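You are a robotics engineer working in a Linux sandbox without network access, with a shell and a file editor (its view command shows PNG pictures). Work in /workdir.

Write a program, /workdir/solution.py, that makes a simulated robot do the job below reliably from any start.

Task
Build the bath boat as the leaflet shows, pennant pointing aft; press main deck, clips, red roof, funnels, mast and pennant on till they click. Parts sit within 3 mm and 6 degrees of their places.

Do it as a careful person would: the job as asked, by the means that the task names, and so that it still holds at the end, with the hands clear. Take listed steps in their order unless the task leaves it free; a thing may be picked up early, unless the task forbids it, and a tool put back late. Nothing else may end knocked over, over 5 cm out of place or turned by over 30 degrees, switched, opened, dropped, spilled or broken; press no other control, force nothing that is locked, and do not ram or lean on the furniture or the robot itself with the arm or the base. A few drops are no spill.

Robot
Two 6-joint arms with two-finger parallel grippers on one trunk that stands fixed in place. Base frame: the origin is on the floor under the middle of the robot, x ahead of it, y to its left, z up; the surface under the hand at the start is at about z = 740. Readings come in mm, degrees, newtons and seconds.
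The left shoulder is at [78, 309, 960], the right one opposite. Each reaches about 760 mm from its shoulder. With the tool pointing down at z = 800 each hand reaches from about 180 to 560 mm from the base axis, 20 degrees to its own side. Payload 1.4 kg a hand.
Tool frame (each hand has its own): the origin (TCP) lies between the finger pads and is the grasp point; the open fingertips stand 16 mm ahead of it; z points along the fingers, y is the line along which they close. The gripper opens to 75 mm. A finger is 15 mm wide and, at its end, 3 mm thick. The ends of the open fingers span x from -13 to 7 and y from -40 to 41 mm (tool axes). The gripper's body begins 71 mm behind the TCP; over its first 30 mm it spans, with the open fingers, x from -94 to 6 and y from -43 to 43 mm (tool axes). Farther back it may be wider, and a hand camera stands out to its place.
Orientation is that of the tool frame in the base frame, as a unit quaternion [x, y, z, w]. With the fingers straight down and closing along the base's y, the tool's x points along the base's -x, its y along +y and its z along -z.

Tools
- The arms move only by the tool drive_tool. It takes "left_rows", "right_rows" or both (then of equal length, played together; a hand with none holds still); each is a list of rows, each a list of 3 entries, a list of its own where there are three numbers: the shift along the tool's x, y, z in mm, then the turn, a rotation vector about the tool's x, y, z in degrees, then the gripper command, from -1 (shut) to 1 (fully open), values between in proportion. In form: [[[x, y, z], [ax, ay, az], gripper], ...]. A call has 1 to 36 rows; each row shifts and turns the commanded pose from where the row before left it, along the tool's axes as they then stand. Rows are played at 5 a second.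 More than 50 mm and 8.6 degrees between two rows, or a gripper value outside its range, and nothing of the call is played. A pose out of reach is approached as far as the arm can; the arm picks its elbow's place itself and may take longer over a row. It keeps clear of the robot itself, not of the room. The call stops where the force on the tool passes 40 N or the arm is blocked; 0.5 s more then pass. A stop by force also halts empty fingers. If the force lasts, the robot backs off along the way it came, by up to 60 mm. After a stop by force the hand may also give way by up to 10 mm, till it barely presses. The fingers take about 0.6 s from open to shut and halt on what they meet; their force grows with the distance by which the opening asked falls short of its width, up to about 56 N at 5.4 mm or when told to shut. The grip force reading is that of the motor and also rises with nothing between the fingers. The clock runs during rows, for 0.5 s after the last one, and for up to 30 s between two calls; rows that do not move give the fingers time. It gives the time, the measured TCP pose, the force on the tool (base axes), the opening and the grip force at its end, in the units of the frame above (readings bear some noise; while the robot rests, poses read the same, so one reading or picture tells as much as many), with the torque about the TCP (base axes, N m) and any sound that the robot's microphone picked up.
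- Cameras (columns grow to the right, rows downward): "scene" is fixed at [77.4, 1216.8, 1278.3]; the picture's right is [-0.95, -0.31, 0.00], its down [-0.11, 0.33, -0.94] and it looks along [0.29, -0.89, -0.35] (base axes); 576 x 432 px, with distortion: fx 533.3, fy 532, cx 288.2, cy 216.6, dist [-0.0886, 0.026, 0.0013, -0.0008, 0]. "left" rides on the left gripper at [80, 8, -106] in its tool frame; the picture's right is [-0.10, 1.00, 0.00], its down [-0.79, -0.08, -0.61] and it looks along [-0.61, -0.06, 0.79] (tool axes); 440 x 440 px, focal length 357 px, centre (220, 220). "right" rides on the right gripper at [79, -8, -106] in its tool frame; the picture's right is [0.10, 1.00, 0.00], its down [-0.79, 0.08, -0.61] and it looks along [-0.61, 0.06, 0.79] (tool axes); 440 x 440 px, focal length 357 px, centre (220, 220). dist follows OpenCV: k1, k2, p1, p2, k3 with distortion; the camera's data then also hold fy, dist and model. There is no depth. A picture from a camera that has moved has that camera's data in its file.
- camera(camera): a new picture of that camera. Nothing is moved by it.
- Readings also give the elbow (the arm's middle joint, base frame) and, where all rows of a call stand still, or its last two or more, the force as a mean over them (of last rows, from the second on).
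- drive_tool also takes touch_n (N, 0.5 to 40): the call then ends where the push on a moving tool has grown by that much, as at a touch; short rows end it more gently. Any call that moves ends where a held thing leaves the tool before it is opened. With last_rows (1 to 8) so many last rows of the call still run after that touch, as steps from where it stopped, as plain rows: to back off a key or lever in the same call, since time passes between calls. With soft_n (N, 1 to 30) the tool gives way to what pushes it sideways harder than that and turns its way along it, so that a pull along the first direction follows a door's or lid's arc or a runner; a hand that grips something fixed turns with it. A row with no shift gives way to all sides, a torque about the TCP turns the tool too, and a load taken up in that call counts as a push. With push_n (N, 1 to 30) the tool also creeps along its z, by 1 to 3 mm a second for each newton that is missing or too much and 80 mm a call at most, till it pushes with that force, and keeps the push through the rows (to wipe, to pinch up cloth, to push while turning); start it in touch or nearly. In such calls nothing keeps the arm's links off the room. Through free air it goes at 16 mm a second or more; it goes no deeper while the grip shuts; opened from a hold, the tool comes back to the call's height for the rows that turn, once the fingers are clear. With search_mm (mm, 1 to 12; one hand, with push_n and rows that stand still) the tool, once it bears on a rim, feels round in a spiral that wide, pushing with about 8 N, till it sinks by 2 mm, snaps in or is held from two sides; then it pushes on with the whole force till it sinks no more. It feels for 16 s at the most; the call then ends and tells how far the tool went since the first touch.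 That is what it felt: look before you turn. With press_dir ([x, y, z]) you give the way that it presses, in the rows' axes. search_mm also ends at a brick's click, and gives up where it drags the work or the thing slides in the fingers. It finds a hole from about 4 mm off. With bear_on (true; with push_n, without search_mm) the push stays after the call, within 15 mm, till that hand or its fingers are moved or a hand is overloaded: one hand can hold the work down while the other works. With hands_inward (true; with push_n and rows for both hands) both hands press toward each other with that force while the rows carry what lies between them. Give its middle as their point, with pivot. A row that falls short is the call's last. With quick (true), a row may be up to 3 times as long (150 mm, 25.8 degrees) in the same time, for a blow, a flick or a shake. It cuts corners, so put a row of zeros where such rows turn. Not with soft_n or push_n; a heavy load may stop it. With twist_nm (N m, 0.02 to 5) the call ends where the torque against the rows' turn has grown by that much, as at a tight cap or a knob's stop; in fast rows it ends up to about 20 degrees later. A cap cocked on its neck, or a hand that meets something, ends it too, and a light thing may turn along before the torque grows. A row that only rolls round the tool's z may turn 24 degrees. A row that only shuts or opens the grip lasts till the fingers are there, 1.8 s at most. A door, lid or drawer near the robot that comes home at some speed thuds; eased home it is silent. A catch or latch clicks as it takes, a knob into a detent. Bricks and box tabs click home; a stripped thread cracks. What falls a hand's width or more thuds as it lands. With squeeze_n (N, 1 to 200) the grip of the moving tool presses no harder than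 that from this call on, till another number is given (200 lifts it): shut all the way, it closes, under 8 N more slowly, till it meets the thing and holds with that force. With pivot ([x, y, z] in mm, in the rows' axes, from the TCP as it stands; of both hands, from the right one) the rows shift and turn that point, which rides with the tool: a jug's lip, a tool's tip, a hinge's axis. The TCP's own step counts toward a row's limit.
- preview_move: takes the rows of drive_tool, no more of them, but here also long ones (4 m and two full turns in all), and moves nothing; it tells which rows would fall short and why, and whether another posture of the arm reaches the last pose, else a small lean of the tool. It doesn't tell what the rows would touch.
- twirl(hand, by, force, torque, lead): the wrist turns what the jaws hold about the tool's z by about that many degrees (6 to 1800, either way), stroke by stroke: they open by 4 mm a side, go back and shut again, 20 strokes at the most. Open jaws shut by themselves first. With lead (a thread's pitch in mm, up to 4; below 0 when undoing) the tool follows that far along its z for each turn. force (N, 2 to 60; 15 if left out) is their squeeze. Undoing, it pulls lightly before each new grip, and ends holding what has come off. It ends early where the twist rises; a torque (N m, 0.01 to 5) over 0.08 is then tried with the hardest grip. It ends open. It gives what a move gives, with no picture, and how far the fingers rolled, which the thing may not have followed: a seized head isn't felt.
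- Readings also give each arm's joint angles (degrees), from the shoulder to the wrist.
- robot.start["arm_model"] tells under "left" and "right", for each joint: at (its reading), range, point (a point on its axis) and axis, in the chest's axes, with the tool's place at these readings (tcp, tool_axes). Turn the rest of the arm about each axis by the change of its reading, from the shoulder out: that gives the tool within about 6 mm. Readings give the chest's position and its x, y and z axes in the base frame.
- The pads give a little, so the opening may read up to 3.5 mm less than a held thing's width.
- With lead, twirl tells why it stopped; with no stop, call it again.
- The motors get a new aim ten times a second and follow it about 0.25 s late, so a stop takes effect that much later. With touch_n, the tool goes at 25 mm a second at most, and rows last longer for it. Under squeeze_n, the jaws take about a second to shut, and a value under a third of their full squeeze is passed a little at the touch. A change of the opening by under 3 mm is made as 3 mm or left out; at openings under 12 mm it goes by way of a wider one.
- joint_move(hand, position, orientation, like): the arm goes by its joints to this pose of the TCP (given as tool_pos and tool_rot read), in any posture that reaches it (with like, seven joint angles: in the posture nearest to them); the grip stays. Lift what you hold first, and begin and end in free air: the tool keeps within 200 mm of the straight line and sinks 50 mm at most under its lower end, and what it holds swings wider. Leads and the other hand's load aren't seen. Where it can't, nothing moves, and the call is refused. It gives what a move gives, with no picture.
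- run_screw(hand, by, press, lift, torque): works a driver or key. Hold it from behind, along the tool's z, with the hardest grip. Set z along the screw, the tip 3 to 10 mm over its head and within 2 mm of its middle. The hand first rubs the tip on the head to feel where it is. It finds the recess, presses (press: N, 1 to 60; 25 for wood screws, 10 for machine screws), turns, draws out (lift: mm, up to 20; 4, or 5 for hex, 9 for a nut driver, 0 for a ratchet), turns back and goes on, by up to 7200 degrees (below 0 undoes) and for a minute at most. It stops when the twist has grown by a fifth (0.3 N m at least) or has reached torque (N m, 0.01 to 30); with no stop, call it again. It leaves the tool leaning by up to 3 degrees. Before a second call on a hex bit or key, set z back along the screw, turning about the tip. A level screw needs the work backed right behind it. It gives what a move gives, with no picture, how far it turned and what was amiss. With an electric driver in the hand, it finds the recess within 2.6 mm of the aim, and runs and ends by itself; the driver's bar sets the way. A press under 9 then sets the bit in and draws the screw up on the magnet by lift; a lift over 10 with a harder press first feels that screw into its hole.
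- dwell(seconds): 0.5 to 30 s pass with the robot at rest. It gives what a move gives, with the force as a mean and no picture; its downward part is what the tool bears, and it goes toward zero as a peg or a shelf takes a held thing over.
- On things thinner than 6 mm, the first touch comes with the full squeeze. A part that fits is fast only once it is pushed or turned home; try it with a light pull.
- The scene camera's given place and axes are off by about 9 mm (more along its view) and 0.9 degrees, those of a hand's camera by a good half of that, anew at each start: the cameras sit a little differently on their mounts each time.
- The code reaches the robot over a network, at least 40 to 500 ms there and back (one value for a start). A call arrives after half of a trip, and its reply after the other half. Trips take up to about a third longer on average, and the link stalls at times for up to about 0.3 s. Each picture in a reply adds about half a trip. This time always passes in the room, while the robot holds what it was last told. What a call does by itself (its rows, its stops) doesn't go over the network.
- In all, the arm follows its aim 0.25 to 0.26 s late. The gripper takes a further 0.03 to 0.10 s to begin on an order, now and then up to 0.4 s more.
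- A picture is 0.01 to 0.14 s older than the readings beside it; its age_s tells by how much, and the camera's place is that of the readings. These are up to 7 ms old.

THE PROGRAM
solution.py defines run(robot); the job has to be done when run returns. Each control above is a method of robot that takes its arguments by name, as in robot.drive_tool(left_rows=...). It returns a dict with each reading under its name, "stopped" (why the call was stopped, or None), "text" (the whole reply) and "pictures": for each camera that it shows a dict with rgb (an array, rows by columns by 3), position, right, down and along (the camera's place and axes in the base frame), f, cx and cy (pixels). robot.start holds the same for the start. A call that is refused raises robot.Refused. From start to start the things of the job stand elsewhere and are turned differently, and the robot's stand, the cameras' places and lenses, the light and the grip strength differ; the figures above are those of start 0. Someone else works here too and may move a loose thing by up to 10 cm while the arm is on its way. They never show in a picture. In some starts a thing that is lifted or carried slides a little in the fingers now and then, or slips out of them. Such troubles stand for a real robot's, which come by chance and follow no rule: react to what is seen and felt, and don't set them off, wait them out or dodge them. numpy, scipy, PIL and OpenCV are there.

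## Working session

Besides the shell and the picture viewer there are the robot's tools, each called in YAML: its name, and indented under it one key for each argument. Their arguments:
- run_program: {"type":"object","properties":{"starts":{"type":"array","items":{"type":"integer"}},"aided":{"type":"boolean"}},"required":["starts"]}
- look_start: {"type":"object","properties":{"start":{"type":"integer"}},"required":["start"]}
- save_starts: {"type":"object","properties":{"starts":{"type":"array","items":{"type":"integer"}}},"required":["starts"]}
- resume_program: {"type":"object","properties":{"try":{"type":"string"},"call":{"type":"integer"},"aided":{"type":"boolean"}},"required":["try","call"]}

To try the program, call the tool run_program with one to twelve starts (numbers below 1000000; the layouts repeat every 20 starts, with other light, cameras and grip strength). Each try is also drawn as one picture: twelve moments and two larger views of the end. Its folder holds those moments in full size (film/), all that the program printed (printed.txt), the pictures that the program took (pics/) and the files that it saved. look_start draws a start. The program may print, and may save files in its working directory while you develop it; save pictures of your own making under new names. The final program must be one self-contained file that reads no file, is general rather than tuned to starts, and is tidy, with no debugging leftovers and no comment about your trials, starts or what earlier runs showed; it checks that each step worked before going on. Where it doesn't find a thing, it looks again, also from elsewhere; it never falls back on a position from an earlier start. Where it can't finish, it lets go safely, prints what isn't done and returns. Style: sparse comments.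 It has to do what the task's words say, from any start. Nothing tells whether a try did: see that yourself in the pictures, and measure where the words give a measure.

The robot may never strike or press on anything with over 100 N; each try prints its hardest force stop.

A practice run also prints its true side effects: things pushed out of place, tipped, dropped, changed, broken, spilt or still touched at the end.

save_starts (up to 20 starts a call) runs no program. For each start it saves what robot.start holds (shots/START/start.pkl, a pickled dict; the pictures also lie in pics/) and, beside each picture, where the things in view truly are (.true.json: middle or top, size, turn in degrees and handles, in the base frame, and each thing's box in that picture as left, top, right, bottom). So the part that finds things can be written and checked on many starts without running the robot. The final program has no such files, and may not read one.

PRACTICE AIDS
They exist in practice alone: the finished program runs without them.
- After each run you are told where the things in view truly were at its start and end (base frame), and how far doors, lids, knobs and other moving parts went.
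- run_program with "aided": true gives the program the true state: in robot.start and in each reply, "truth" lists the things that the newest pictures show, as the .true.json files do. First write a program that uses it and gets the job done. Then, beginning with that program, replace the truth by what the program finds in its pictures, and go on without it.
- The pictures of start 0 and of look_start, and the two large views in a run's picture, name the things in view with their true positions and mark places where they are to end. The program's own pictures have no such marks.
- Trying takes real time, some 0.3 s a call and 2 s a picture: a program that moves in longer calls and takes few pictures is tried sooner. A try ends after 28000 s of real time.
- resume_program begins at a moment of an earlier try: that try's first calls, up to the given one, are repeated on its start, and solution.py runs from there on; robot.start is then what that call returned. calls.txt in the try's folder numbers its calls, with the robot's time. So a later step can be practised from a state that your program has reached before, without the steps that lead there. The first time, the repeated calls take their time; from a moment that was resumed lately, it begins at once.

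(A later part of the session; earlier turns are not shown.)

```bash
cd /workdir; cat src/world.py
```

```text
from kin import *

# Doubts of an arm's readings: joint offsets, shift of its base, sag, place of the fingers, play of the joints.
ARM_DOUBT = np.r_[0.6, 1.0, 1.0, 2.5, 1.5, 2.0, 8.0, 3.0, 3.0, 0.7, 0.7, 1.2, 1.5, [1.0] * 3, [0.4] * 3, [0.13] * 6]
LOOSE, FALLEN, PERCHED = (30, 30, 0.5, 0.4, 0.4, 30), (30, 30, 3, 4, 4, 30), (30, 30, 15, 12, 12, 30)
SLIP, JOLT, ASKEW = (3, 0.3, 3, 1.5, 8, 1.5), (4, 4, 1, 1, 1, 2), (4, 4, 3, 5, 5, 6)
GOOD_FIT, FIRST_FIT, SURE_FIT = 0.38, 0.5, 0.72


def spread(T, sigma, frame=None):
    """Covariance, in the frame T, of moves along the base's axes or along those of another frame."""
    B = adjoint(inv(T) @ (pose(p=T[:3, 3]) if frame is None else frame))
    return B * np.square(sigma) @ B.T


class Frame:
    pose = np.eye(4)

    def lever(self, size):
        return np.zeros((6, size))


TABLE_TOP = Frame()


class Thing:
    def __init__(self, kind, key, first):
        self.kind, self.key, self.slot = kind, key, slice(first, first + 6)
        self.shape = SHAPES[kind]
        self.parent, self.local = None, np.eye(4)
        self.placed, self.handled, self.fallen, self.trust = False, False, False, 0.0
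        self.least_share = 0.3 if self.shape.radius > 100 else 0.6

    @property
    def pose(self):
        return self.parent.pose @ self.local

    @property
    def centre(self):
        return apply(self.pose, self.shape.centre)

    def lever(self, size):
        """How the pose, in its own frame, follows the estimated quantities."""
        M = adjoint(inv(self.local)) @ self.parent.lever(size)
        M[:, self.slot] += np.eye(6)
        return M

    def adjust(self, step):
        self.local = self.local @ twist(step[self.slot])

    def rests_on(self, other):
        return self is other or isinstance(self.parent, Thing) and self.parent.rests_on(other)

    def meets(self, shape, T):
        between = inv(self.pose) @ T
        return any((np.abs(apply(place, a.skin[::5]) - b.centre) < np.ptp(b.V, axis=0) / 2).all(1).mean() > 0.04
                   for a, b, place in ((shape, self.shape, between), (self.shape, shape, inv(between))))


class Hand:
    """Where a hand truly is: its reading, put right by the estimated errors of its arm."""

    def __init__(self, side, first):
        self.side, self.slot = side, slice(first, first + len(ARM_DOUBT))
        self.errors = np.zeros(len(ARM_DOUBT))
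        self.read = self.pose = self.mount = self.given_mount = np.eye(4)
        self.opening = 75.0
        self.warmth = np.zeros(1)

    def loads(self, T):
        axes, points, _ = posture(self.side, T)
        return axes, points, (np.cross(apply(T, [-40, 0, -110]) - points, -UP) * axes).sum(1)[1:5] / 300

    def truly(self, T):
        axes, points, load = self.loads(T)
        e = self.errors
        T = bent(T, axes, points, e[:6] + e[19:] + np.r_[0, load * e[9:13], 0])
        return pose(p=e[6:9]) @ T @ twist(e[13:19])

    def reading_for(self, T):
        read = T
        for _ in range(4):
            read = read @ twist(untwist(inv(self.truly(read)) @ T))
        return read

    def lever(self, size):
        axes, points, load = self.loads(self.read)
        R = self.read[:3, :3]
        J = np.c_[np.radians(np.cross(axes, self.read[:3, 3] - points)) @ R, axes @ R].T
        M = np.zeros((6, size))
        M[:, self.slot] = np.hstack([J, np.r_[R.T, np.zeros((3, 3))], J[:, 1:5] * load, np.eye(6), J])
        return M

    def adjust(self, step):
        self.errors = self.errors + step[self.slot]
        self.pose = self.truly(self.read)


class World:
    """Kalman filter over the errors of both arms and the poses of all parts."""

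    def __init__(self):
        n = len(ARM_DOUBT)
        self.hands = {'left': Hand('left', 0), 'right': Hand('right', n)}
        kinds = ['hull'] + [step.kind for step in STEPS]
        self.things = [Thing(kind, f'{kind} {i}', 2 * n + 6 * i) for i, kind in enumerate(kinds)]
        self.hull, self.stands = self.things[0], np.zeros((0, 3))
        self.size = 2 * n + 6 * len(kinds)
        self.cov = np.diag(np.r_[ARM_DOUBT, ARM_DOUBT, np.zeros(6 * len(kinds))] ** 2)

    def known(self):
        return [thing for thing in self.things if thing.parent]

    def boat(self):
        return [thing for thing in self.known() if thing.rests_on(self.hull)]

    def obstacles(self, without):
        things = [t for t in self.known() if t not in without and not isinstance(t.parent, Hand)]
        return np.vstack([self.stands] + [apply(t.pose, t.shape.skin) for t in things])

    def bears(self, thing, T):
        """Whether at that pose there would be something for a thing to rest on."""
        points = apply(T, thing.shape.skin[::3])
        low, gap = points[:, 2].min(), cKDTree(self.obstacles([thing])).query(points, distance_upper_bound=10)[0].min()
        return low > TABLE - 8 and (low < TRAY + 10 or gap < 10)

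    def note(self, hand, read):
        """Take a new reading; the farther the arm went, the less is known of its play."""
        moved = norm(untwist(inv(hand.read) @ read) * [1, 1, 1, 4, 4, 4])
        if moved > 0.4:
            keep, play = np.exp(-moved / 12), np.arange(hand.slot.stop - 6, hand.slot.stop)
            hand.errors[-6:] *= keep
            self.cov[play] *= keep
            self.cov[:, play] *= keep
            drift = (0.015 * ARM_DOUBT[:-6]) ** 2 * min(moved, 300) / 100
            self.cov[hand.slot, hand.slot] += np.diag(np.r_[drift, (1 - keep ** 2) * ARM_DOUBT[-6:] ** 2])
        hand.read, hand.pose = read, hand.truly(read)

    def doubt(self, thing, sigma, frame=None):
        self.cov[thing.slot, thing.slot] += spread(thing.pose, sigma, frame)

    def put(self, thing, parent, T, sigma, frame=None):
        thing.parent, thing.local = parent, inv(parent.pose) @ T
        self.cov[thing.slot], self.cov[:, thing.slot] = 0, 0
        self.doubt(thing, sigma, frame)

    def relative(self, thing, other):
        """Pose of a thing as seen from a hand or another thing, its lever and its covariance."""
        T = inv(other.pose) @ thing.pose
        M = thing.lever(self.size) - adjoint(inv(T)) @ other.lever(self.size)
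        return T, M, M @ self.cov @ M.T + 1e-6 * np.eye(6)

    def fuse(self, thing, hand, seen, H):
        for _ in range(2):
            T, M, S = self.relative(thing, hand)
            step = self.cov @ M.T @ np.linalg.solve(S, untwist(inv(T) @ seen))
            for item in self.known() + list(self.hands.values()):
                item.adjust(step)
        gain = M @ self.cov
        self.cov = self.cov - gain.T @ np.linalg.solve(np.eye(6) + H @ S, H) @ gain
        self.cov = (self.cov + self.cov.T) / 2


class Fit:
    def __init__(self, T, H=None, score=0.0, points=0, strain=0.0, extent=1.0):
        self.T, self.H, self.score, self.points, self.strain = T, H, score, points, strain
        self.good = score > GOOD_FIT and strain < 40
        self.merit = score * np.exp(-0.005 * strain) * np.sqrt(extent)


class View:
    """One picture of a hand's camera, and the fitting of parts to it."""

    def __init__(self, world, hand, rgb):
        if len(hand.warmth) < 20000:
            hand.warmth = np.r_[hand.warmth, warmth_of(rgb)]
        self.world, self.hand, self.picture = world, hand, Picture(rgb, np.median(hand.warmth))
        self.gripper = gripper_shape(hand.opening), inv(hand.mount)
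        self.seen, self.missed = {}, set()

    def from_base(self):
        return inv(self.hand.pose @ self.hand.mount)

    def scene(self):
        C = self.from_base()
        return {'gripper': self.gripper, **{t.key: (t.shape, C @ t.pose) for t in self.world.known()}}

    def edges(self, group, T, scene):
        """The visible edge points of things that move as one, in the frame of the first, which is at T."""
        places = [inv(group[0].pose) @ thing.pose for thing in group] if group[1:] else [np.eye(4)]
        scene = {**scene, **{thing.key: (thing.shape, T @ place) for thing, place in zip(group, places)}}
        step = np.clip(group[0].shape.radius * FOCAL / max(T[2, 3], 50) / 25, 2.0, 5.0)
        tables = [visible_edges(thing.key, scene, self.from_base()[:3, 2], step) for thing in group]
        for s, place in zip(tables, places):
            s['P'] = apply(place, s['P'])
        return {key: np.concatenate([s[key] for s in tables]) for key in tables[0]}

    def starts(self, s, T, S):
        """Poses to fit from: the best places on a grid over the directions in which the prior is widest."""
        s = pick(s, slice(None, None, len(s['P']) // 130 + 1))
        uv = project(apply(T, s['P']))
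        axes = np.linalg.cholesky(S).T
        moves = np.array([project(apply(T @ twist(0.01 * v), s['P'])) - uv for v in axes]) / 0.01
        across = (moves * s['n']).sum(2)
        ways = np.linalg.svd(across)[0].T
        spreads = np.percentile(np.abs(ways @ across), 92, axis=1)
        grids = [np.arange(-n, n + 1) * step / max(spread, 0.1)
                 for spread, step, most in zip(spreads, (2.5, 2.5, 5), (16, 16, 2))
                 for n in [int(min(2.5 * spread / step, most))]]
        steps = np.stack(np.meshgrid(*grids), -1).reshape(-1, 3)
        steps = steps[norm(steps) < 3]
        score = self.picture.agreement(s, uv[:, None] + np.einsum('gk,knd->ngd', steps @ ways[:3], moves, optimize=True))
        score *= np.exp(-0.025 * norm(steps) ** 2)
        found, least = [], 0.8 * score.max()
        while len(found) < 3 and score.max() > least:
            best = steps[score.argmax()]
            found.append(T @ twist(best @ ways[:3] @ axes))
            score[norm((steps - best) * spreads[:3]) < 6] = 0
        return found, max(min(spreads[0], 2.5), spreads[3])

    def refine(self, group, T, prior, S, scene, reaches, expected):
        stiffness, s, laid = np.linalg.inv(S), None, T
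        for reach in reaches:
            if s is None or np.abs(project(apply(T, s['P'])) - project(apply(laid, s['P']))).max() > 3:
                s, laid = self.edges(group, T, scene), T
                if len(s['P']) < 12:
                    return Fit(T)
            offset, strength = self.picture.match(s, project(apply(T, s['P'])), reach)
            H, g = edge_terms(s, T, offset, edge_weight(offset, strength, reach), group[0].kind not in SYMMETRY)
            T = T @ twist(np.linalg.solve(H + stiffness, g + stiffness @ untwist(inv(T) @ prior)))
        weight = np.where(s['inner'] == s['outer'], 0.5, 1.0)
        score = np.average(strength * np.exp(-0.5 * (offset / 1.1) ** 2), weights=weight)
        error = untwist(inv(prior) @ T)
        return Fit(T, H, score, len(offset), error @ stiffness @ error, min(len(offset) / expected, 1))

    def fit(self, group, prior, S, scene, near=False):
        """The pose near a prior one (camera frame, covariance S) at which the edges match best."""
        s = self.edges(group, prior, scene)
        if len(s['P']) < 12:
            return Fit(prior)
        starts, slack = ([], 2) if near else self.starts(s, prior, S)
        reaches = [r for r in (9, 6, 4) if r < 2.5 * slack] + [3, 2, 2]
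        fits = [self.refine(group, T, prior, S, scene, reaches, len(s['P'])) for T in starts or [prior]]
        best = max(fits, key=lambda fit: fit.merit)
        if 0.3 < best.score < SURE_FIT:
            fits.append(self.refine(group, best.T, prior, S, scene, (12, 9, 9, 6, 4, 3, 2, 2), len(s['P'])))
        return max(fits, key=lambda fit: fit.merit)

    def follow(self, thing, jolts=(), riders=(), near=False):
        """Fit a thing where it is expected; with jolts (covariances), also try whether it has been shifted."""
        T, _, S = self.world.relative(thing, self.hand)
        group, prior, scene = [thing, *riders], inv(self.hand.mount) @ T, self.scene()
        fit, shifted = self.fit(group, prior, S, scene, near), 0
        for jolt, doubtful in zip(jolts if fit.points else (), (0.8, 0.5)):
            other = self.fit(group, prior, S + jolt, scene) if fit.merit < doubtful else fit
            if other.good and other.merit > 1.1 * fit.merit and other.points > 25:
                fit, shifted = other, jolt
        if fit.good or thing.parent is self.hand and fit.score > 0.25 and fit.strain < 12:
            loose = thing.parent is TABLE_TOP and thing is not self.world.hull
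            blur = 0.4 if riders else 12 * max(SURE_FIT - fit.score, 0) * loose
            H = np.linalg.solve(np.eye(6) + fit.H * np.repeat([blur, blur / 2], 3) ** 2, fit.H)
            self.world.cov[thing.slot, thing.slot] += shifted
            self.world.fuse(thing, self.hand, self.hand.mount @ fit.T, H)
            self.seen[thing] = fit
            self.missed.discard(thing)
        elif thing not in self.seen and fit.points > 25:
            if riders and fit.points > 150 or self.share(thing, prior, scene) > thing.least_share:
                self.missed.add(thing)
        return fit

    def share(self, thing, T, scene):
        """The part of a thing that lies in the picture and is not hidden."""
        X = apply(T, thing.shape.skin[::len(thing.shape.skin) // 60])
        uv = project(X)
        depth = cast(uv, {key: item for key, item in scene.items() if key != thing.key})[0]
        return (in_frame(uv) & (depth > X[:, 2] - 2)).mean()

    def likeness(self, thing, T, scene):
        """How well the picture inside a thing's outline suits it: the right colours, and no edges but its own."""
        uv = np.argwhere(silhouette(thing.shape, T, shrink=2))[:, ::-1] * 2 + 0.5
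        _, _, colour, owner = cast(uv, {**scene, thing.key: (thing.shape, T)})
        use = owner == thing.key
        x, y = uv[use].astype(int).T
        known = cKDTree(project(apply(T, self.edges([thing], T, scene)['sharp']))).query(uv[use])[0] < 3.5
        stray = np.clip(np.sqrt(self.picture.tensor[y, x, ::2].sum(1)) / 0.06 - 1, 0, 1) * ~known
        return self.picture.maybe[colour[use], y, x].mean(), stray.mean()

    def showing(self, things):
        """Those of the things that lie in the picture, the largest first."""
        def size(thing):
            T = self.from_base() @ thing.pose
            uv = np.clip(project(apply(T, thing.shape.V)), 0, SIDE)
            return np.ptp(uv, axis=0).prod() * (apply(T, thing.shape.centre)[2] > 20 - 0.5 * thing.shape.radius)

        return sorted((thing for thing in things if size(thing) > 400), key=size, reverse=True)

    def follow_boat(self, suspects):
        world, hull = self.world, self.world.hull
        riders = [t for t in world.boat() if t.placed and t not in suspects and t.kind != 'wheel']
        world.doubt(hull, (0.3, 0.3, 0, 0, 0, 0.2))
        T, _, S = world.relative(hull, self.hand)
        jolt, prior = spread(hull.pose, JOLT), inv(self.hand.mount) @ T
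        here = self.fit([hull, *riders], prior, S, self.scene())
        if here.merit < 0.65:
            here = max(here, self.fit([hull, *riders], prior, S + jolt, self.scene()), key=lambda fit: fit.merit)
        if here.merit < 0.65 and (here.points > 100 or not hull.trust):
            guess, there = self.relocate([hull, *riders])
            if there.score > max(FIRST_FIT, 1.2 * here.score) and there.points > max(100, here.points / 2):
                if self.adopt(hull, guess, there, LOOSE, riders):
                    return
        self.follow(hull, [jolt], self.showing(riders))

    def follow_all(self, suspects=()):
        """Fit all known things: first the load, then the boat as a whole, then the rest."""
        world, hull, grip = self.world, self.world.hull, self.hand.pose @ at(*FINGERTIP)
        for thing in world.things:
            if thing.parent is self.hand:
                world.doubt(thing, np.multiply(SLIP, 0.08), grip)
                self.follow(thing, [spread(thing.pose, np.multiply(SLIP, k), grip) for k in (1, 2.5)])
        if hull.parent and (self.showing([hull]) or not hull.trust):
            self.follow_boat(suspects)
        for thing in self.showing(world.known()):
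            if thing.parent is TABLE_TOP and thing is not hull:
                world.doubt(thing, (0.15, 0.15, 0, 0, 0, 12 / thing.shape.radius))
            elif not (thing.rests_on(hull) and hull in self.seen and world.boat()[1:]):
                continue
            if thing.kind == 'wheel':
                world.doubt(thing, (0, 0, 0, 0, 6, 0), thing.pose)
            self.follow(thing, [spread(thing.pose, np.multiply(ASKEW, k)) for k in (1, 2) if thing in suspects])

    def rate(self):
        """Trust a thing as far as it fits; one that is missed twice is forgotten."""
        for thing in self.world.known():
            if thing in self.seen:
                score = self.seen[thing].score
                thing.trust = max((thing.trust + score) / 2, thing.trust - 0.04) if thing.trust else score
            elif thing in self.missed and thing.parent is TABLE_TOP:
                if not thing.trust and thing is not self.world.hull:
                    thing.parent = None
                thing.trust = 0.0

    def relocate(self, group):
        """Look for the boat, with all that is on it, round its last place: a guess, and the fit from it."""
        C, hull, scene = self.from_base(), group[0], self.scene()
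        points = np.vstack([apply(thing.pose, thing.shape.skin[::9]) for thing in group])
        X = apply(C, points)
        depth, _, colour, _ = cast(project(X), {thing.key: scene[thing.key] for thing in group})
        use = (np.abs(depth - X[:, 2]) < 2) & (colour != COLOURS.index('tan'))
        local, colour = apply(inv(hull.pose), points[use]), colour[use]
        hidden = [item for key, item in scene.items() if key not in [thing.key for thing in group]]
        like = self.picture.like - self.picture.like.mean((1, 2), keepdims=True) - 0.3
        like *= 1 - np.max([silhouette(*item) for item in hidden], 0)
        options = []
        for dx, dy, turn in product(range(-120, 121, 8), range(-120, 121, 8), (-8, 0, 8)):
            T = pose(p=(dx, dy, 0)) @ hull.pose @ at(yaw=turn)
            uv = project(apply(C @ T, local))
            inside = in_frame(uv)
            x, y = uv[inside].astype(int).T
            options.append((like[colour[inside], y, x].sum(), T))
        guesses = []
        for score, T in sorted(options, key=lambda option: -option[0])[:60]:
            if score > 0 and len(guesses) < 3 and all(norm((T - other)[:3, 3]) > 20 for other in guesses):
                guesses.append(T)
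        fits = [(T, self.fit(group, C @ T, spread(T, (6, 6, 1.5, 0.7, 0.7, 4)), scene)) for T in guesses]
        return max(fits, key=lambda option: option[1].score, default=(None, Fit(None)))

    def adopt(self, thing, guess, fit, doubt, riders=()):
        """Take a thing to rest where a fit puts it, at the height and tilt of the guess, if the picture bears it out."""
        world, T = self.world, inv(self.from_base()) @ fit.T
        before = thing.parent, thing.local, world.cov.copy()
        centre = apply(guess, thing.shape.centre)
        spot = self.on_plane(project(apply(fit.T, thing.shape.centre)), centre[2])
        world.put(thing, TABLE_TOP, at(*spot, yaw_of(T @ inv(guess))) @ at(*-centre) @ guess, doubt)
        if thing.kind == 'wheel':
            world.doubt(thing, (0, 0, 0, 0, 10, 0), thing.pose)
        if self.follow(thing, riders=self.showing(riders), near=True).good:
            thing.trust = fit.score
            return True
        thing.parent, thing.local, world.cov = before
        return False

    def on_plane(self, uv, z):
        C = self.hand.pose @ self.hand.mount
        ray = C[:3, :3] @ rays(np.asarray(uv, float))
        return C[:3, 3] + ray * (z - C[2, 3]) / min(ray[2], -0.05)

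    def guesses(self, thing, rests, free):
        """Poses on the table at which the thing would fill a patch of its colour, best first."""
        shape, C = thing.shape, self.from_base()
        like = cv2.resize(self.picture.like[shape.colours[0]], None, fx=0.5, fy=0.5, interpolation=cv2.INTER_AREA) * free
        _, _, stats, middles = cv2.connectedComponentsWithStats((like > 0.5).astype(np.uint8))
        like, free = (np.pad(a, 110).astype(np.float32) for a in (like, free))
        found = []
        for patch, (area, middle) in enumerate(zip(stats[1:, 4], middles[1:] * 2 + 0.5)):
            for rest, turns in rests if area > 12 else ():
                centre = apply(rest, shape.centre)
                spot = self.on_plane(middle, centre[2])
                across = shape.radius * FOCAL / 2 / apply(C, spot)[2]
                for yaw in turns if reachable(spot, shape) and across > 6 and 0.08 < area / across ** 2 < 8 else ():
                    T = at(*spot, yaw) @ at(*-centre) @ rest
                    mask = silhouette(shape, C @ T, shape.colours[0], 2)
                    x, y, w, h = cv2.boundingRect(mask)
                    inside = np.pad(mask[y:y + h, x:x + w], 3)
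                    around = cv2.dilate(inside, np.ones((7, 7), np.uint8)) - inside
                    m = int(min(0.5 * across + 2, 100))
                    window = np.s_[y + 107 - m:y + 113 + h + m, x + 107 - m:x + 113 + w + m]
                    hit, shown, spill = (cv2.matchTemplate(a[window], b.astype(np.float32), cv2.TM_CCORR)
                                         for a, b in ((like, inside), (free, inside), (like, around)))
                    score = hit / (np.maximum(shown, 0.5 * inside.sum()) + spill + 0.3 * np.maximum(area - hit, 1))
                    dy, dx = np.unravel_index(score.argmax(), score.shape)
                    moved = self.on_plane(middle + 2 * np.array([dx - m, dy - m]), centre[2])
                    found.append((score.max(), patch, pose(p=moved - spot) @ T))
        best = []
        for score, patch, T in sorted(found, key=lambda f: -f[0]):
            rivals = [other for origin, other in best if origin == patch]
            if score > 0.4 and len(rivals) < 4 and all(np.abs(untwist(inv(T) @ other)).max() > 25 for other in rivals):
                best.append((patch, T))
        return [T for _, T in best[:20]]

    def sightings(self, thing, scene, free):
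        """Guesses at a standing thing that the picture bears out, each with its fit and its doubt."""
        for guess in self.guesses(thing, ways_to_lie(thing)[0], free):
            fit = self.fit([thing], self.from_base() @ guess, spread(guess, (5, 5, 3, 1.5, 1.5, 7)), scene)
            if self.convinces(thing, fit, scene):
                yield guess, fit, LOOSE

    def convinces(self, thing, fit, scene):
        return fit.score > FIRST_FIT and fit.points >= 40 and self.share(thing, fit.T, scene) > thing.least_share

    def fallen_sightings(self, thing, scene):
        """The same for a thing that may lie on any side, or askew on something; the guess that explains most wins."""
        C, shape, found = self.from_base(), thing.shape, []
        free = 1 - np.max([silhouette(*item, None if key == 'gripper' else shape.colours[0], 2)
                           for key, item in scene.items()], 0)
        guesses = [(thing.pose, True)] if thing.trust else []
        for rests, perched in product(ways_to_lie(thing), (False, True)):
            guesses += [(T, perched) for T in self.guesses(thing, askew(shape, rests) if perched else rests, free)]
        for guess, perched in guesses:
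            middle = apply(guess, shape.centre)
            S = spread(guess, (3, 3, 20, 12, 12, 12), pose(C[:3, :3].T, middle)) if perched else \
                spread(guess, (5, 5, 3, 4, 4, 7), pose(p=middle))
            fit = self.fit([thing], C @ guess, S, scene)
            T = inv(C) @ fit.T
            quality = self.convinces(thing, fit, scene) and fit.score * self.likeness(thing, fit.T, scene)[0]
            if quality > 0.4 and self.world.bears(thing, T):
                evidence = fit.points * quality ** 3 * (0.8 if perched else 1) * (0.9 if tilt_of(T) > 45 else 1)
                found.append((evidence, apply(T, shape.centre), (T, fit, PERCHED) if perched else (guess, fit, FALLEN)))
        return [sighting for evidence, spot, sighting in found
                if not any(more > evidence and norm(other - spot) < 1.5 * shape.radius for more, other, _ in found)]

    def search(self):
        """Look for lost and doubtful things anywhere in the picture; where two claim one spot, the better fit wins."""
        world = self.world
        things = [t for t in world.things if t.trust < SURE_FIT and t.parent in (None, TABLE_TOP)
                  and not (t is world.hull and (t.trust or world.boat()[1:]))]
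        scene = {key: item for key, item in self.scene().items() if key not in [thing.key for thing in things]}
        free = 1 - np.max([silhouette(*item, shrink=2) for item in scene.values()], 0)
        claims = [(kind, *sighting) for kind, thing in {t.kind: t for t in sorted(things, key=lambda t: t.fallen)}.items()
                  for sighting in (self.fallen_sightings(thing, scene) if thing.fallen else self.sightings(thing, scene, free))]
        for kind, guess, fit, doubt in sorted(claims, key=lambda claim: -claim[2].score):
            T = inv(self.from_base()) @ fit.T
            clash = [thing for thing in world.known() if thing.trust and thing.meets(SHAPES[kind], T)
                     and (doubt is LOOSE or thing.kind == kind)]
            thing = min((t for t in things if t.kind == kind),
                        key=lambda t: (t not in clash, t.trust, norm((t.pose - T)[:3, 3]) if t.parent else 150))
            weaker = all(t in things and t.trust < fit.score - 0.08 for t in clash + [thing])
            cradle = doubt is LOOSE and (norm(world.stands - apply(T, thing.shape.centre)) < 10).any()
            if weaker and not cradle and reachable(T[:3, 3], thing.shape) and self.adopt(thing, guess, fit, doubt):
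                for other in set(clash) - {thing}:
                    other.parent, other.trust = None, 0.0
                    self.seen.pop(other, None)


def reachable(spot, shape):
    return spot[0] > 150 and np.hypot(spot[0] - 60, abs(spot[1]) - 300) < 630 + shape.radius / 2


def ways_to_lie(thing):
    """For each side that may be down, the foot first: poses, each with the turns about the vertical to try it at."""
    kind, shape, period = thing.kind, thing.shape, SYMMETRY.get(thing.kind, 1)
    turns = -90 + wrap(np.arange(0, period, 10), period)
    floor = (TABLE + TRAY) / 2
    T = at(z=floor - shape.V[:, 2].min() if thing.fallen else STAND_HEIGHT.get(kind, TRAY))
    ways = [[(T @ pose(rot('y', roll)), turns) for roll in ((-20, 0, 20) if kind == 'wheel' else (0,))]]
    if thing.fallen and kind not in ('hull', 'wheel'):
        sides = [rot('z', a)[:, 0] for a in range(0, period, 90)] + [UP] * (kind in SYMMETRY)
        sides = [shape.falls_on(side) for side in sides]
        for down in np.unique(np.round(np.array(sides) * [1, kind in SYMMETRY, 1], 2), axis=0):
            R = Rotation.align_vectors([-UP], [down])[0].as_matrix()
            ways += [[(shape.laid(R, floor * UP), np.arange(0, 360, 10))]] * bool(down[2] > -0.9)
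    return ways


def askew(shape, rests):
    leans = [np.eye(3)] + [rot(axis, angle) for axis, angle in product('xy', (22, -22))]
    return [(shape.laid(lean @ rests[0][0][:3, :3], height * UP), np.arange(0, 360, 15))
            for lean, height in product(leans, TRAY + np.array([5, 35, 65]))]


def find_mount(mount, pictures):
    """The camera's place on the hand, from the outline of the fingers at several openings."""
    T, stiffness = inv(mount), np.diag(np.array([6, 6, 6, 0.6, 0.6, 0.6]) ** -2.0)
    camera = adjoint(inv(mount))
    stiffness = camera.T @ stiffness @ camera
    for reach in (30, 24, 18, 12, 8, 6, 4, 3, 2, 2):
        H, g, scores = stiffness, stiffness @ untwist(inv(T) @ inv(mount)), []
        for picture, opening in pictures:
            s = visible_edges('gripper', {'gripper': (gripper_shape(opening), T)}, np.zeros(3))
            s = pick(s, s['outline'] & (s['sharp'][:, 2] > -40))
            offset, strength = picture.match(s, project(apply(T, s['P'])), reach)
            terms = edge_terms(s, T, offset, edge_weight(offset, strength, reach))
            H, g = H + terms[0], g + terms[1]
            scores.append((strength * np.exp(-0.5 * offset ** 2)).mean())
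        T = T @ twist(np.linalg.solve(H, g))
    return inv(T), np.mean(scores)
```

```bash
cd /workdir; cat src/job.py
```

```text
from plan import *

OPEN, SHUT = 1.0, -1.0
BERTH = at(355, 45, TABLE, -90)
SPRING = 0.11  # mm per newton by which an arm yields unseen by its readings
SURVEY = {'right': [(450, -330), (600, -330), (600, -190), (450, -190)],
          'left': [(450, 430), (600, 420), (600, 290), (450, 290), (520, 80)]}
FARTHER = [(380, -80), (560, -60), (680, -250), (520, -450), (330, -420), (300, -230),
           (620, 120), (680, 350), (540, 540), (340, 500), (310, 300), (380, 120),
           (240, 50), (240, 200), (240, -100), (260, 420), (260, -420)]


class Mishap(Exception):
    pass


def grip_for(opening):
    return float(np.clip(opening / 37.5 - 1, SHUT, OPEN))


def camera_pose(picture):
    axes = np.c_[picture['right'], picture['down'], picture['along']]
    return pose(Rotation.from_matrix(axes).as_matrix(), picture['position'])


def gap_between(A, B):
    """Distance of two poses, with a degree counted as two millimetres."""
    return norm(untwist(inv(A) @ B) * [1, 1, 1, 2, 2, 2])


class Arms:
    """Moving the hands and looking with them."""

    def __init__(self, robot):
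        self.robot, self.world = robot, World()
        self.hands = list(self.world.hands.values())
        self.grips = {hand: OPEN for hand in self.hands}
        self.aims, self.clicked, self.steadying, self.grasp = {}, False, None, None
        self.note(robot.start)
        for hand in self.hands:
            hand.mount = hand.given_mount = inv(hand.read) @ camera_pose(robot.start['pictures'][hand.side])

    def note(self, reply):
        self.reply = reply
        for hand in self.hands:
            R = Rotation.from_quat(reply[hand.side + '_tool_rot']).as_matrix()
            self.world.note(hand, pose(R, reply[hand.side + '_tool_pos']))
            hand.opening = reply[hand.side + '_opening']

    def load(self, hand):
        return next((thing for thing in self.world.things if thing.parent is hand), None)

    def other(self, hand):
        return self.hands[hand is self.hands[0]]

    def call(self, control, **arguments):
        try:
            reply = getattr(self.robot, control)(**arguments)
        except self.robot.Refused as refusal:
            raise Mishap(f'refused: {refusal}')
        heard = reply.get('heard', '')
        if 'snap' in heard or 'pop' in heard:
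            self.clicked = heard.rfind('snap') > heard.rfind('pop')
        return reply

    def play(self, hand, aims, grip=None, step=40, rest=0, touching=False):
        """Move through aims in straight lines, then stand still for some rows.

        In free air a move starts from the reading; after a touch it starts from where the arm was aimed."""
        grip = self.grips[hand] = self.grips[hand] if grip is None else grip
        rows, here = [], self.aims.pop(hand, hand.read)
        for aim in aims:
            move = untwist(inv(here) @ aim)
            n = int(max(norm(move[:3]) / step, norm(move[3:]) / 8)) + 1
            shift = move[:3] / n
            for _ in range(n):
                rows.append([shift.tolist(), (move[3:] / n).tolist(), grip])
                shift = shift @ twist(move / n)[:3, :3]
            here = aim
        calm = 4 * (not touching and gap_between(hand.read, here) > 5 and sways(hand.side, here))
        rows += [[[0, 0, 0], [0, 0, 0], grip]] * max(rest, calm, not rows)
        for k in range(0, len(rows), 36):
            self.note(self.call('drive_tool', **{hand.side + '_rows': rows[k:k + 36]}))
            if self.load(hand) and hand.opening < 0.45 * self.grasp.reading - 0.5:
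                self.lose(self.load(hand), 'slipped out of the fingers')
            if self.reply['stopped']:
                return False
        if touching:
            self.aims[hand] = here
        return True

    def drive(self, hand, path=(), *arguments, **options):
        return self.play(hand, [hand.reading_for(T) for T in path], *arguments, **options)

    def lose(self, thing, why):
        self.world.put(thing, TABLE_TOP, at(*thing.pose[:2, 3], TRAY, yaw_of(thing.pose)), LOOSE)
        thing.trust, thing.placed, thing.fallen = 0.0, False, True
        raise Mishap(f'the {thing.kind} {why}')

    def push(self, hand):
        return self.reply.get(hand.side + '_mean force', self.reply[hand.side + '_contact_force'])[2]

    def settle(self, hand, target, point=FINGERTIP, tolerance=0.6):
        """Put right the last millimetres of a move; a hand that meets something on the way backs off."""
        for _ in range(5):
            miss = apply(target, point) - apply(hand.pose, point)
            if self.push(hand) > 8:
                break
            if norm(untwist(inv(hand.pose) @ target)[3:]) > 1.0:
                self.drive(hand, [target])
            elif norm(miss * [1, 1, 0.4]) > tolerance:
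                self.drive(hand, [pose(p=0.7 * miss) @ hand.pose])
            else:
                break
        if self.push(hand) > 8 or gap_between(hand.pose, target) > 8:
            self.drive(hand, [raised(hand.pose, 30)], step=10)
            raise Mishap(f'the {hand.side} hand is held up')

    def unsteady(self):
        hand, self.steadying = self.steadying, None
        if hand:
            self.drive(hand, [raised(hand.pose, 45)], step=12)

    def travel(self, hand, goal):
        if hand is self.steadying:
            self.unsteady()
        load = self.load(hand)
        for _ in range(3):
            path = route(self.world, hand, goal, load)
            if not load and self.grips[hand] < OPEN and path[0][2, 3] > hand.pose[2, 3] + 20:
                self.drive(hand, path[:2])
                path = route(self.world, hand, goal)
            self.drive(hand, path, None if load else OPEN, 35 if load else 45)
            if gap_between(hand.pose, goal) < 15:
                return
            self.drive(hand, rest=4)
        raise Mishap(f'the {hand.side} arm does not get to its goal')

    def hover(self, hand, T):
        """Go to where the hand is above a pose, and above all that stands round it."""
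        self.travel(hand, above(hand, raised(T, 35), ceiling(self.world, [T]), self.load(hand)))

    def park(self, hand):
        spot = np.array([300, 1.25 * BASES[hand.side][1], 930])
        if norm(hand.pose[:3, 3] - spot) > 25:
            self.travel(hand, pose(facing(0, 5), spot))

    def picture(self, hand):
        picture = self.call('camera', camera=hand.side)['pictures'][hand.side]
        self.world.note(hand, camera_pose(picture) @ inv(hand.given_mount))
        return picture['rgb']

    def look(self, hand, suspects=()):
        """Update the world from a picture; one that lacks expected things is taken again."""
        for _ in range(2):
            view = View(self.world, hand, self.picture(hand))
            view.follow_all(suspects)
            if not any(thing.trust and thing.parent is TABLE_TOP for thing in view.missed):
                break
        view.rate()
        view.search()
        return view

    def calibrate(self, hand):
        self.drive(hand, sweep(hand.side, hand.pose, pose(facing(0, -10), (300, BASES[hand.side][1], 900))))
        shots = []
        for grip in (SHUT, 0.0, OPEN):
            self.drive(hand, grip=grip, rest=1)
            shots.append((Picture(self.picture(hand)), hand.opening))
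        hand.mount, score = find_mount(hand.given_mount, shots)
        return score

    def peer(self, hand, spot, distance=270, turn=0, suspects=()):
        """Look at a spot, if the hand is free and can: the things seen."""
        T = None if self.load(hand) else viewpoint(self.world, hand, np.r_[spot, TRAY][:3], distance, turn)
        if T is None:
            return {}
        self.park(self.other(hand))
        with suppress(Mishap):
            self.travel(hand, T)
        return self.look(hand, suspects).seen

    def nearest(self, spot):
        return min(self.hands, key=lambda hand: (bool(self.load(hand)), norm(BASES[hand.side][:2] - spot[:2])))

    def find(self, thing):
        """Look for a lost thing round the place where it was last, then over the whole table."""
        x, y = thing.centre[:2] if thing.parent else (500, 0)
        near = [(x + dx, y + dy) for dx, dy in ((0, 0), (0, 80), (0, -80), (80, 0), (-80, 0))]
        rest = sorted(SURVEY['left'] + SURVEY['right'] + FARTHER, key=lambda spot: np.hypot(spot[0] - x, spot[1] - y))
        for k, spot in enumerate(near + near[:1] + rest):
            if not thing.trust:
                thing.fallen |= k == len(near) and thing is not self.world.hull
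                self.peer(self.nearest(spot), spot)
        if not thing.trust:
            raise Mishap(f'the {thing.kind} is not to be seen')

    def examine(self, thing):
        """Find out afresh how a fallen part lies, till a picture from near by agrees with the one before."""
        hand, last = self.nearest(thing.centre), thing.local
        for turn in (0, 25, -25, 10, -10):
            spot, thing.parent, thing.trust = apply(last, thing.shape.centre), None, 0.0
            if thing in self.peer(hand, spot, 200, turn):
                if norm(thing.centre - spot) < 12 and thing.local[:3, 2] @ last[:3, 2] > 0.95:
                    return
                last = thing.local
        if not thing.parent:
            self.world.put(thing, TABLE_TOP, last, PERCHED)
            self.find(thing)

    def watch(self, hand, thing, tolerance=18):
        """Look, and make sure that a thing is still where it was."""
        before = thing.pose
        view = self.look(hand, [thing] * (thing is not self.world.hull))
        if thing not in view.seen and thing.parent is TABLE_TOP:
            thing.trust = 0.0
        if thing not in view.seen or gap_between(before, thing.pose) > tolerance:
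            raise Mishap(f'the {thing.kind} is not where it was')
        return view


class Builder(Arms):
    """The steps of the job."""

    def __init__(self, robot):
        super().__init__(robot)
        self.named, self.tried, self.troubles = {'hull': self.world.hull}, [], 0

    def place_for(self, step):
        return self.named[step.base].pose @ at(*step.place)

    def grip(self, thing, grasp):
        hand = grasp.hand

        def tool(lift):
            T = thing.pose @ grasp.hold
            return pose(p=lift * unit(UP - T[:3, 1] * T[2, 1])) @ T

        self.park(self.other(hand))
        self.hover(hand, tool(0))
        if not grasp.stopover:
            self.watch(hand, thing)
        if grasp.stopover or hand.pose[2, 3] > tool(65)[2, 3]:
            self.drive(hand, [tool(45)], grip_for(grasp.opening), step=25)
            self.watch(hand, thing, 10)
        self.drive(hand, [tool(25)], grip_for(grasp.opening), step=20, rest=1)
        self.drive(hand, [tool(0)], step=12)
        self.look(hand, [thing] * (thing is not self.world.hull))
        if thing.trust and gap_between(hand.pose, tool(0)) < 12:
            self.settle(hand, tool(0), tolerance=1.0)
            self.drive(hand, grip=SHUT, rest=4)
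        if not -4.5 < hand.opening - grasp.width < 2:
            self.let_go(hand, grasp)
            raise Mishap(f'the fingers missed the {thing.kind}')
        grasp.reading = hand.opening

    def let_go(self, hand, grasp):
        self.drive(hand, grip=grip_for(grasp.opening), rest=3, touching=True)
        self.drive(hand, [raised(hand.pose, 45)], step=15)

    def choose(self, thing, *plans, pressing=False):
        """The best grasp of the first plan that has one."""
        for grasps in plans:
            grasp = cheapest(self.world, thing, grasps, self.tried, pressing)
            if grasp:
                self.tried.append(grasp)
                return grasp
        self.peer(self.nearest(thing.centre), thing.centre, 210, 20 * (-1) ** self.troubles, [thing])
        raise Mishap(f'there is no way to grip the {thing.kind}')

    def berth(self):
        """Draw the hull to where both hands can work on it, unless it is there."""
        world, hull = self.world, self.world.hull
        self.find(hull)
        off = untwist(inv(BERTH) @ hull.pose)
        if norm(off[:2] / [45, 28]) < 1 and abs(off[5]) < 10:
            return
        self.unsteady()
        grasp = self.choose(hull, grasps_to(BERTH, [h for h in self.hands if not self.load(h)], hull, GRIPS['hull']))
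        hand = grasp.hand
        self.grip(hull, grasp)
        held = inv(hull.pose) @ hand.pose
        self.drive(hand, [raised(T @ held, 1) for T in (hull.pose, BERTH)], step=15, rest=1)
        T = hand.pose @ inv(held)
        world.put(hull, TABLE_TOP, at(*T[:2, 3], TABLE, yaw_of(T)), (5, 5, 0.3, 0.2, 0.2, 3))
        self.let_go(hand, grasp)
        self.hover(hand, hull.pose @ held)
        self.watch(hand, hull)
        if gap_between(BERTH, hull.pose) > 25:
            raise Mishap('the hull is not at its berth')

    def bear_on(self, hand, thing, point, R, depth):
        """Bring the shut fingertips down on a point of the boat: the pose at which they touch."""
        def tool(lift):
            return raised(pose(R, apply(thing.pose, point) - R @ FINGER_END), lift)

        self.hover(hand, tool(0))
        self.watch(hand, self.world.hull)
        self.drive(hand, [tool(10)], SHUT, step=15, rest=2)
        self.watch(hand, self.world.hull)
        self.settle(hand, tool(5), tolerance=0.9)
        self.drive(hand, [tool(-depth)], step=4, rest=2, touching=True)
        return tool(0)

    def steady(self, hand):
        """Hold the bow down, so that pressing on the stern's forks does not tip the boat."""
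        if hand is not self.steadying:
            self.bear_on(hand, self.named['deck'], (65, 0, 4.3), facing(0, 5), 8)
            self.steadying = hand

    def make_room(self, hand, step):
        (self.steady if step.kind == 'clip' else self.park)(self.other(hand))

    def take(self, thing, grasp):
        world, hand = self.world, grasp.hand
        self.grip(thing, grasp)
        if thing.kind == 'wheel' and not thing.handled:
            world.stands = apply(at(*thing.pose[:3, 3], yaw_of(thing.pose)), CRADLE.skin)
        local, point = inv(hand.pose) @ thing.pose, apply(grasp.hold, FINGERTIP)
        R = Rotation.align_vectors([[0, 1, 0]], [local[:3, :3] @ grasp.hold[:3, 1]])[0].as_matrix() @ local[:3, :3]
        world.put(thing, hand, hand.pose @ pose(R, apply(local, point) * [1, 0, 1] - R @ point),
                  (0.5, 0.3, 0.5, 0.8, 1.0, 0.8), hand.pose @ at(*FINGERTIP))
        self.grasp, thing.placed, thing.handled = grasp, False, True
        self.drive(hand, [raised(hand.pose, 30)], step=12)
        self.look(hand)

    def way_to_fetch(self, thing, step):
        """A grasp that serves to fit a part; where it lies badly for that, one that serves to lay it down better."""
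        if thing.kind == 'wheel':
            thing.local = max((thing.local @ pose(rot('y', a)) for a in range(0, 360, 60)), key=lambda T: T[2, 2])
        goal, spots, grips = self.place_for(step), free_spots(self.world, thing), GRIPS[thing.kind]
        spins = (0,) if step.kind in SYMMETRY or 'sailor' in step.kind else (0, 30, -30, 60, -60)
        if tilt_of(thing.pose) > 45:
            plans = [grasps_to_turn(spots, self.hands, thing)]
        else:
            plans = [grasps_to(goal, self.hands, thing, grips, spins, step.clicks)]
            plans += [grasps_to(at(*spot, yaw_of(goal)) @ at(z=-thing.shape.V[:, 2].min()), self.hands, thing, grips,
                                (0, 60, -60)) for spot in spots if self.troubles and norm(spot - thing.centre) > 50]
        grasp = self.choose(thing, *plans, pressing=step.clicks)
        grasp.stopover = norm((grasp.goal - goal)[:3, 3]) > 1
        return grasp

    def fetch(self, thing, step):
        for _ in range(6):
            if not isinstance(thing.parent, Hand):
                self.find(thing)
                if thing.fallen and thing.parent is TABLE_TOP:
                    self.examine(thing)
                self.take(thing, self.way_to_fetch(thing, step))
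            if not self.grasp.stopover:
                return
            self.set_down(thing)
        raise Mishap(f'the {thing.kind} keeps lying badly')

    def set_down(self, thing):
        hand, shape = thing.parent, thing.shape
        places = [shape.laid(rot('z', yaw), spot) for spot in free_spots(self.world, thing) for yaw in (-90, 90, -45, -135)]
        place = self.grasp.goal if self.grasp.stopover else max(
            places, key=lambda T: min(margin(hand, T @ inv(thing.local)), 20))
        self.park(self.other(hand))
        self.hover(hand, place @ inv(thing.local))
        self.look(hand)
        T = place @ inv(thing.local)
        self.drive(hand, [raised(T, 10)], step=15)
        self.look(hand)
        T = place @ inv(thing.local)
        self.settle(hand, raised(T, 6), tolerance=1.5)
        self.drive(hand, [raised(T, -2)], step=3, rest=1, touching=True)
        self.world.put(thing, TABLE_TOP, place, FALLEN)
        thing.fallen = True
        self.let_go(hand, self.grasp)

    def insert(self, thing, step):
        """Feel for the seat with light touches, press the part home if it clicks, and let go of it."""
        world, hand, spin = self.world, thing.parent, at(yaw=self.grasp.spin)

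        def tool(lift):
            return raised(self.place_for(step) @ spin, lift) @ inv(thing.local)

        def height():
            return thing.pose[2, 3] - self.place_for(step)[2, 3]

        def check():
            if thing not in self.watch(hand, world.hull).seen or margin(hand, tool(0)) < 2:
                self.set_down(thing)
                raise Mishap(f'the {step.name} is not held as it should be')

        def lean_on(seated):
            self.drive(hand, [raised(seated, -3)], step=4, rest=2, touching=True)
            self.look(hand)
            return seated

        def centre():
            """Slide a clip along its slot to the middle, where it can click."""
            for tries_left in (2, 1, 0):
                self.settle(hand, tool(2.6), thing.local[:3, 3], 0.7)
                seated = lean_on(raised(hand.pose, -height()))
                if self.clicked or not tries_left or -0.6 < (inv(self.place_for(step)) @ thing.pose)[1, 3] < 1.3:
                    return seated
                self.drive(hand, [raised(seated, 4)], step=3, rest=1)

        self.make_room(hand, step)
        self.hover(hand, tool(step.depth))
        check()
        if height() > step.depth + 40:
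            self.drive(hand, [tool(step.depth + 20)], step=20)
            check()
        # The wheel has end play, so a clip goes down outboard of it.
        aside = pose(p=world.hull.pose[:3, 1] * 2.5 * np.sign(step.place[1]) * (step.kind == 'clip'))
        probe, lags = max(step.depth - 6, -3), []
        self.drive(hand, [aside @ tool(step.depth + 4.5)], step=10)
        self.clicked = False
        for _ in range(14):
            check()
            shift = aside @ pose(p=next_try(thing.pose[:3, 3] - (hand.pose @ hand.mount)[:3, 3], lags))
            self.settle(hand, shift @ tool(step.depth + 2.2), thing.local[:3, 3], 0.5)
            seated, idle = raised(hand.pose, -height()), self.push(hand)
            self.drive(hand, [raised(seated, probe)], step=3, rest=2, touching=True)
            lags.append(step.depth - height() - SPRING * (self.push(hand) - idle))
            if self.clicked or lags[-1] > 3:
                seated = centre() if step.kind == 'clip' and not self.clicked else lean_on(seated)
                if self.clicked or height() < min(step.depth - 2, 4.5 if step.clicks else 2.5):
                    break
            self.drive(hand, [shift @ tool(step.depth + 7)], step=5)
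        else:
            self.set_down(thing)
            raise Mishap(f'the {step.name} does not go in')
        if step.clicks:
            self.press(hand, seated, self.place_for(step)[:3, 3], 6.5 if step.kind in SHOULDERED else 3.2)
        self.play(hand, [raised(hand.read, SPRING * self.push(hand) - 0.7)], step=5, rest=1, touching=True)
        world.put(thing, self.named[step.base], self.place_for(step) @ spin, (0.7, 0.7, 1, 0.7, 0.7, 1))
        thing.placed = True
        world.doubt(world.hull, (1.5, 1.5, 0, 0, 0, 1))
        self.let_go(hand, self.grasp)
        self.hover(hand, seated)

    def press(self, hand, seated, point, slide):
        """Push harder and harder till it clicks or slides, aiming so that the soft wrist keeps its place."""
        def tip():
            return apply(hand.read, FINGERTIP) + SPRING * self.push(hand) * UP

        read, first, sideways = hand.reading_for(seated), tip(), np.zeros(3)
        point = apply(read @ inv(seated), point)
        for force in range(10, 54, 4):
            if self.clicked or self.push(hand) > 33 or tip()[2] < first[2] - slide:
                break
            sideways = np.clip(sideways + [0.22, 0.22, 0] * (first - tip()), -2, 2)
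            aims = [straining(hand.side, read, point, force, share, sideways) for share in (0.7, 0.35, 0)]
            aim = next((T for T in aims if posture(hand.side, T)[2] > 1), aims[-1])
            if not self.play(hand, [aim], step=4, rest=2, touching=True):
                break

    def tamp(self, thing, step):
        """Press on the top of a part that slid in the fingers before it clicked."""
        top = thing.shape.V[:, 2].max()
        spots = [(np.array([x, y / 2, top]), 0, AROUND) for (x, y, _), _, _ in GRIPS[thing.kind][:3]]
        hands = [self.grasp.hand] if step.kind == 'clip' else self.hands
        way = cheapest(self.world, thing, grasps_to(thing.pose, hands, thing, spots, pressing=True), pressing=True)
        if way is None:
            raise Mishap(f'there is no way to press on the {step.name}')
        hand = way.hand
        self.make_room(hand, step)
        T = self.bear_on(hand, thing, apply(way.hold, FINGER_END), (thing.pose @ way.hold)[:3, :3], 3)
        self.press(hand, T, apply(T, FINGER_END), 4)
        self.drive(hand, [raised(T, 3), raised(T, 40)], step=8)
        self.world.doubt(thing, (0.5, 0.5, 1, 0.7, 0.7, 1))
        self.world.doubt(self.world.hull, (1.5, 1.5, 0, 0, 0, 1))
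        self.hover(hand, T)
        return hand

    def sits(self, thing, step, slack=1.0):
        T = inv(self.place_for(step)) @ thing.pose
        turn = wrap(yaw_of(T), SYMMETRY.get(step.kind, 1))
        tilt = np.degrees(abs(T[2, 1])) if step.kind == 'wheel' else tilt_of(T)
        return max(norm(apply(T, thing.shape.centre) - thing.shape.centre) / 2.8, np.hypot(turn, tilt) / 5) < slack

    def inspect(self, thing, step, hand, slack=1.0):
        """Whether a part sits at its place; where the first picture leaves doubt, it is seen from other sides."""
        sightings = thing in self.look(hand, [thing]).seen
        for looker, turn in (hand, 0), (self.other(hand), 0), (hand, 35), (self.other(hand), -35):
            if sightings > 2 or sightings and self.sits(thing, step, slack):
                break
            sightings += thing in self.peer(looker, thing.centre, 200, turn, [thing])
        if not sightings:
            self.lose(thing, 'is not on the boat')
        return self.sits(thing, step, slack)

    def fit_part(self, step):
        self.berth()
        spare = [thing for thing in self.world.things if thing.kind == step.kind and thing not in self.named.values()]
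        thing = max(spare, key=lambda thing: (isinstance(thing.parent, (Hand, Thing)), thing.trust))
        self.fetch(thing, step)
        hand = thing.parent
        self.insert(thing, step)
        if step.clicks and not self.clicked and self.inspect(thing, step, hand, 2):
            hand = self.tamp(thing, step)
        if step.clicks and self.clicked:
            self.look(hand)
        elif not self.inspect(thing, step, hand, 1 if self.troubles < 2 else 1.4) or step.clicks:
            raise Mishap(f'the {step.name} is not home')
        self.named[step.name] = thing

    def persist(self, action, *arguments):
        self.tried = []
        for self.troubles in range(7):
            try:
                action(*arguments)
                return True
            except (Mishap, np.linalg.LinAlgError) as mishap:
                print('Trouble:', mishap)
                self.unsteady()
        return False

    def survey(self):
        for side, spots in SURVEY.items():
            for spot in spots:
                self.peer(self.world.hands[side], spot)

    def clear_hands(self):
        for hand in self.hands:
            if self.load(hand):
                self.set_down(self.load(hand))
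            self.park(hand)

    def review(self):
        """Look the boat over; a loose part that has left its place counts as not fitted."""
        loose = [step for step in STEPS if step.kind in LOOSE_ON_TOP and step.name in self.named]
        seen = {}
        for hand in self.hands:
            seen.update(self.peer(hand, self.world.hull.centre + 30 * UP, 240))
        for step in loose:
            thing = self.named.pop(step.name)
            if thing in seen and self.sits(thing, step) or self.inspect(thing, step, self.nearest(thing.centre)):
                self.named[step.name] = thing

    def assemble(self):
        for _ in range(3):
            if not all(step.name in self.named or self.persist(self.fit_part, step) for step in STEPS):
                break
            self.persist(self.review)
            if len(self.named) > len(STEPS):
                break
        self.persist(self.clear_hands)
        undone = [step.name for step in STEPS if step.name not in self.named]
        print('Not fitted: ' + ', '.join(undone) if undone else 'The boat is built.')

    def build(self):
        for hand in self.hands:
            self.persist(self.calibrate, hand)
        self.persist(self.survey)
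        self.assemble()


def run(robot):
    Builder(robot).build()
```

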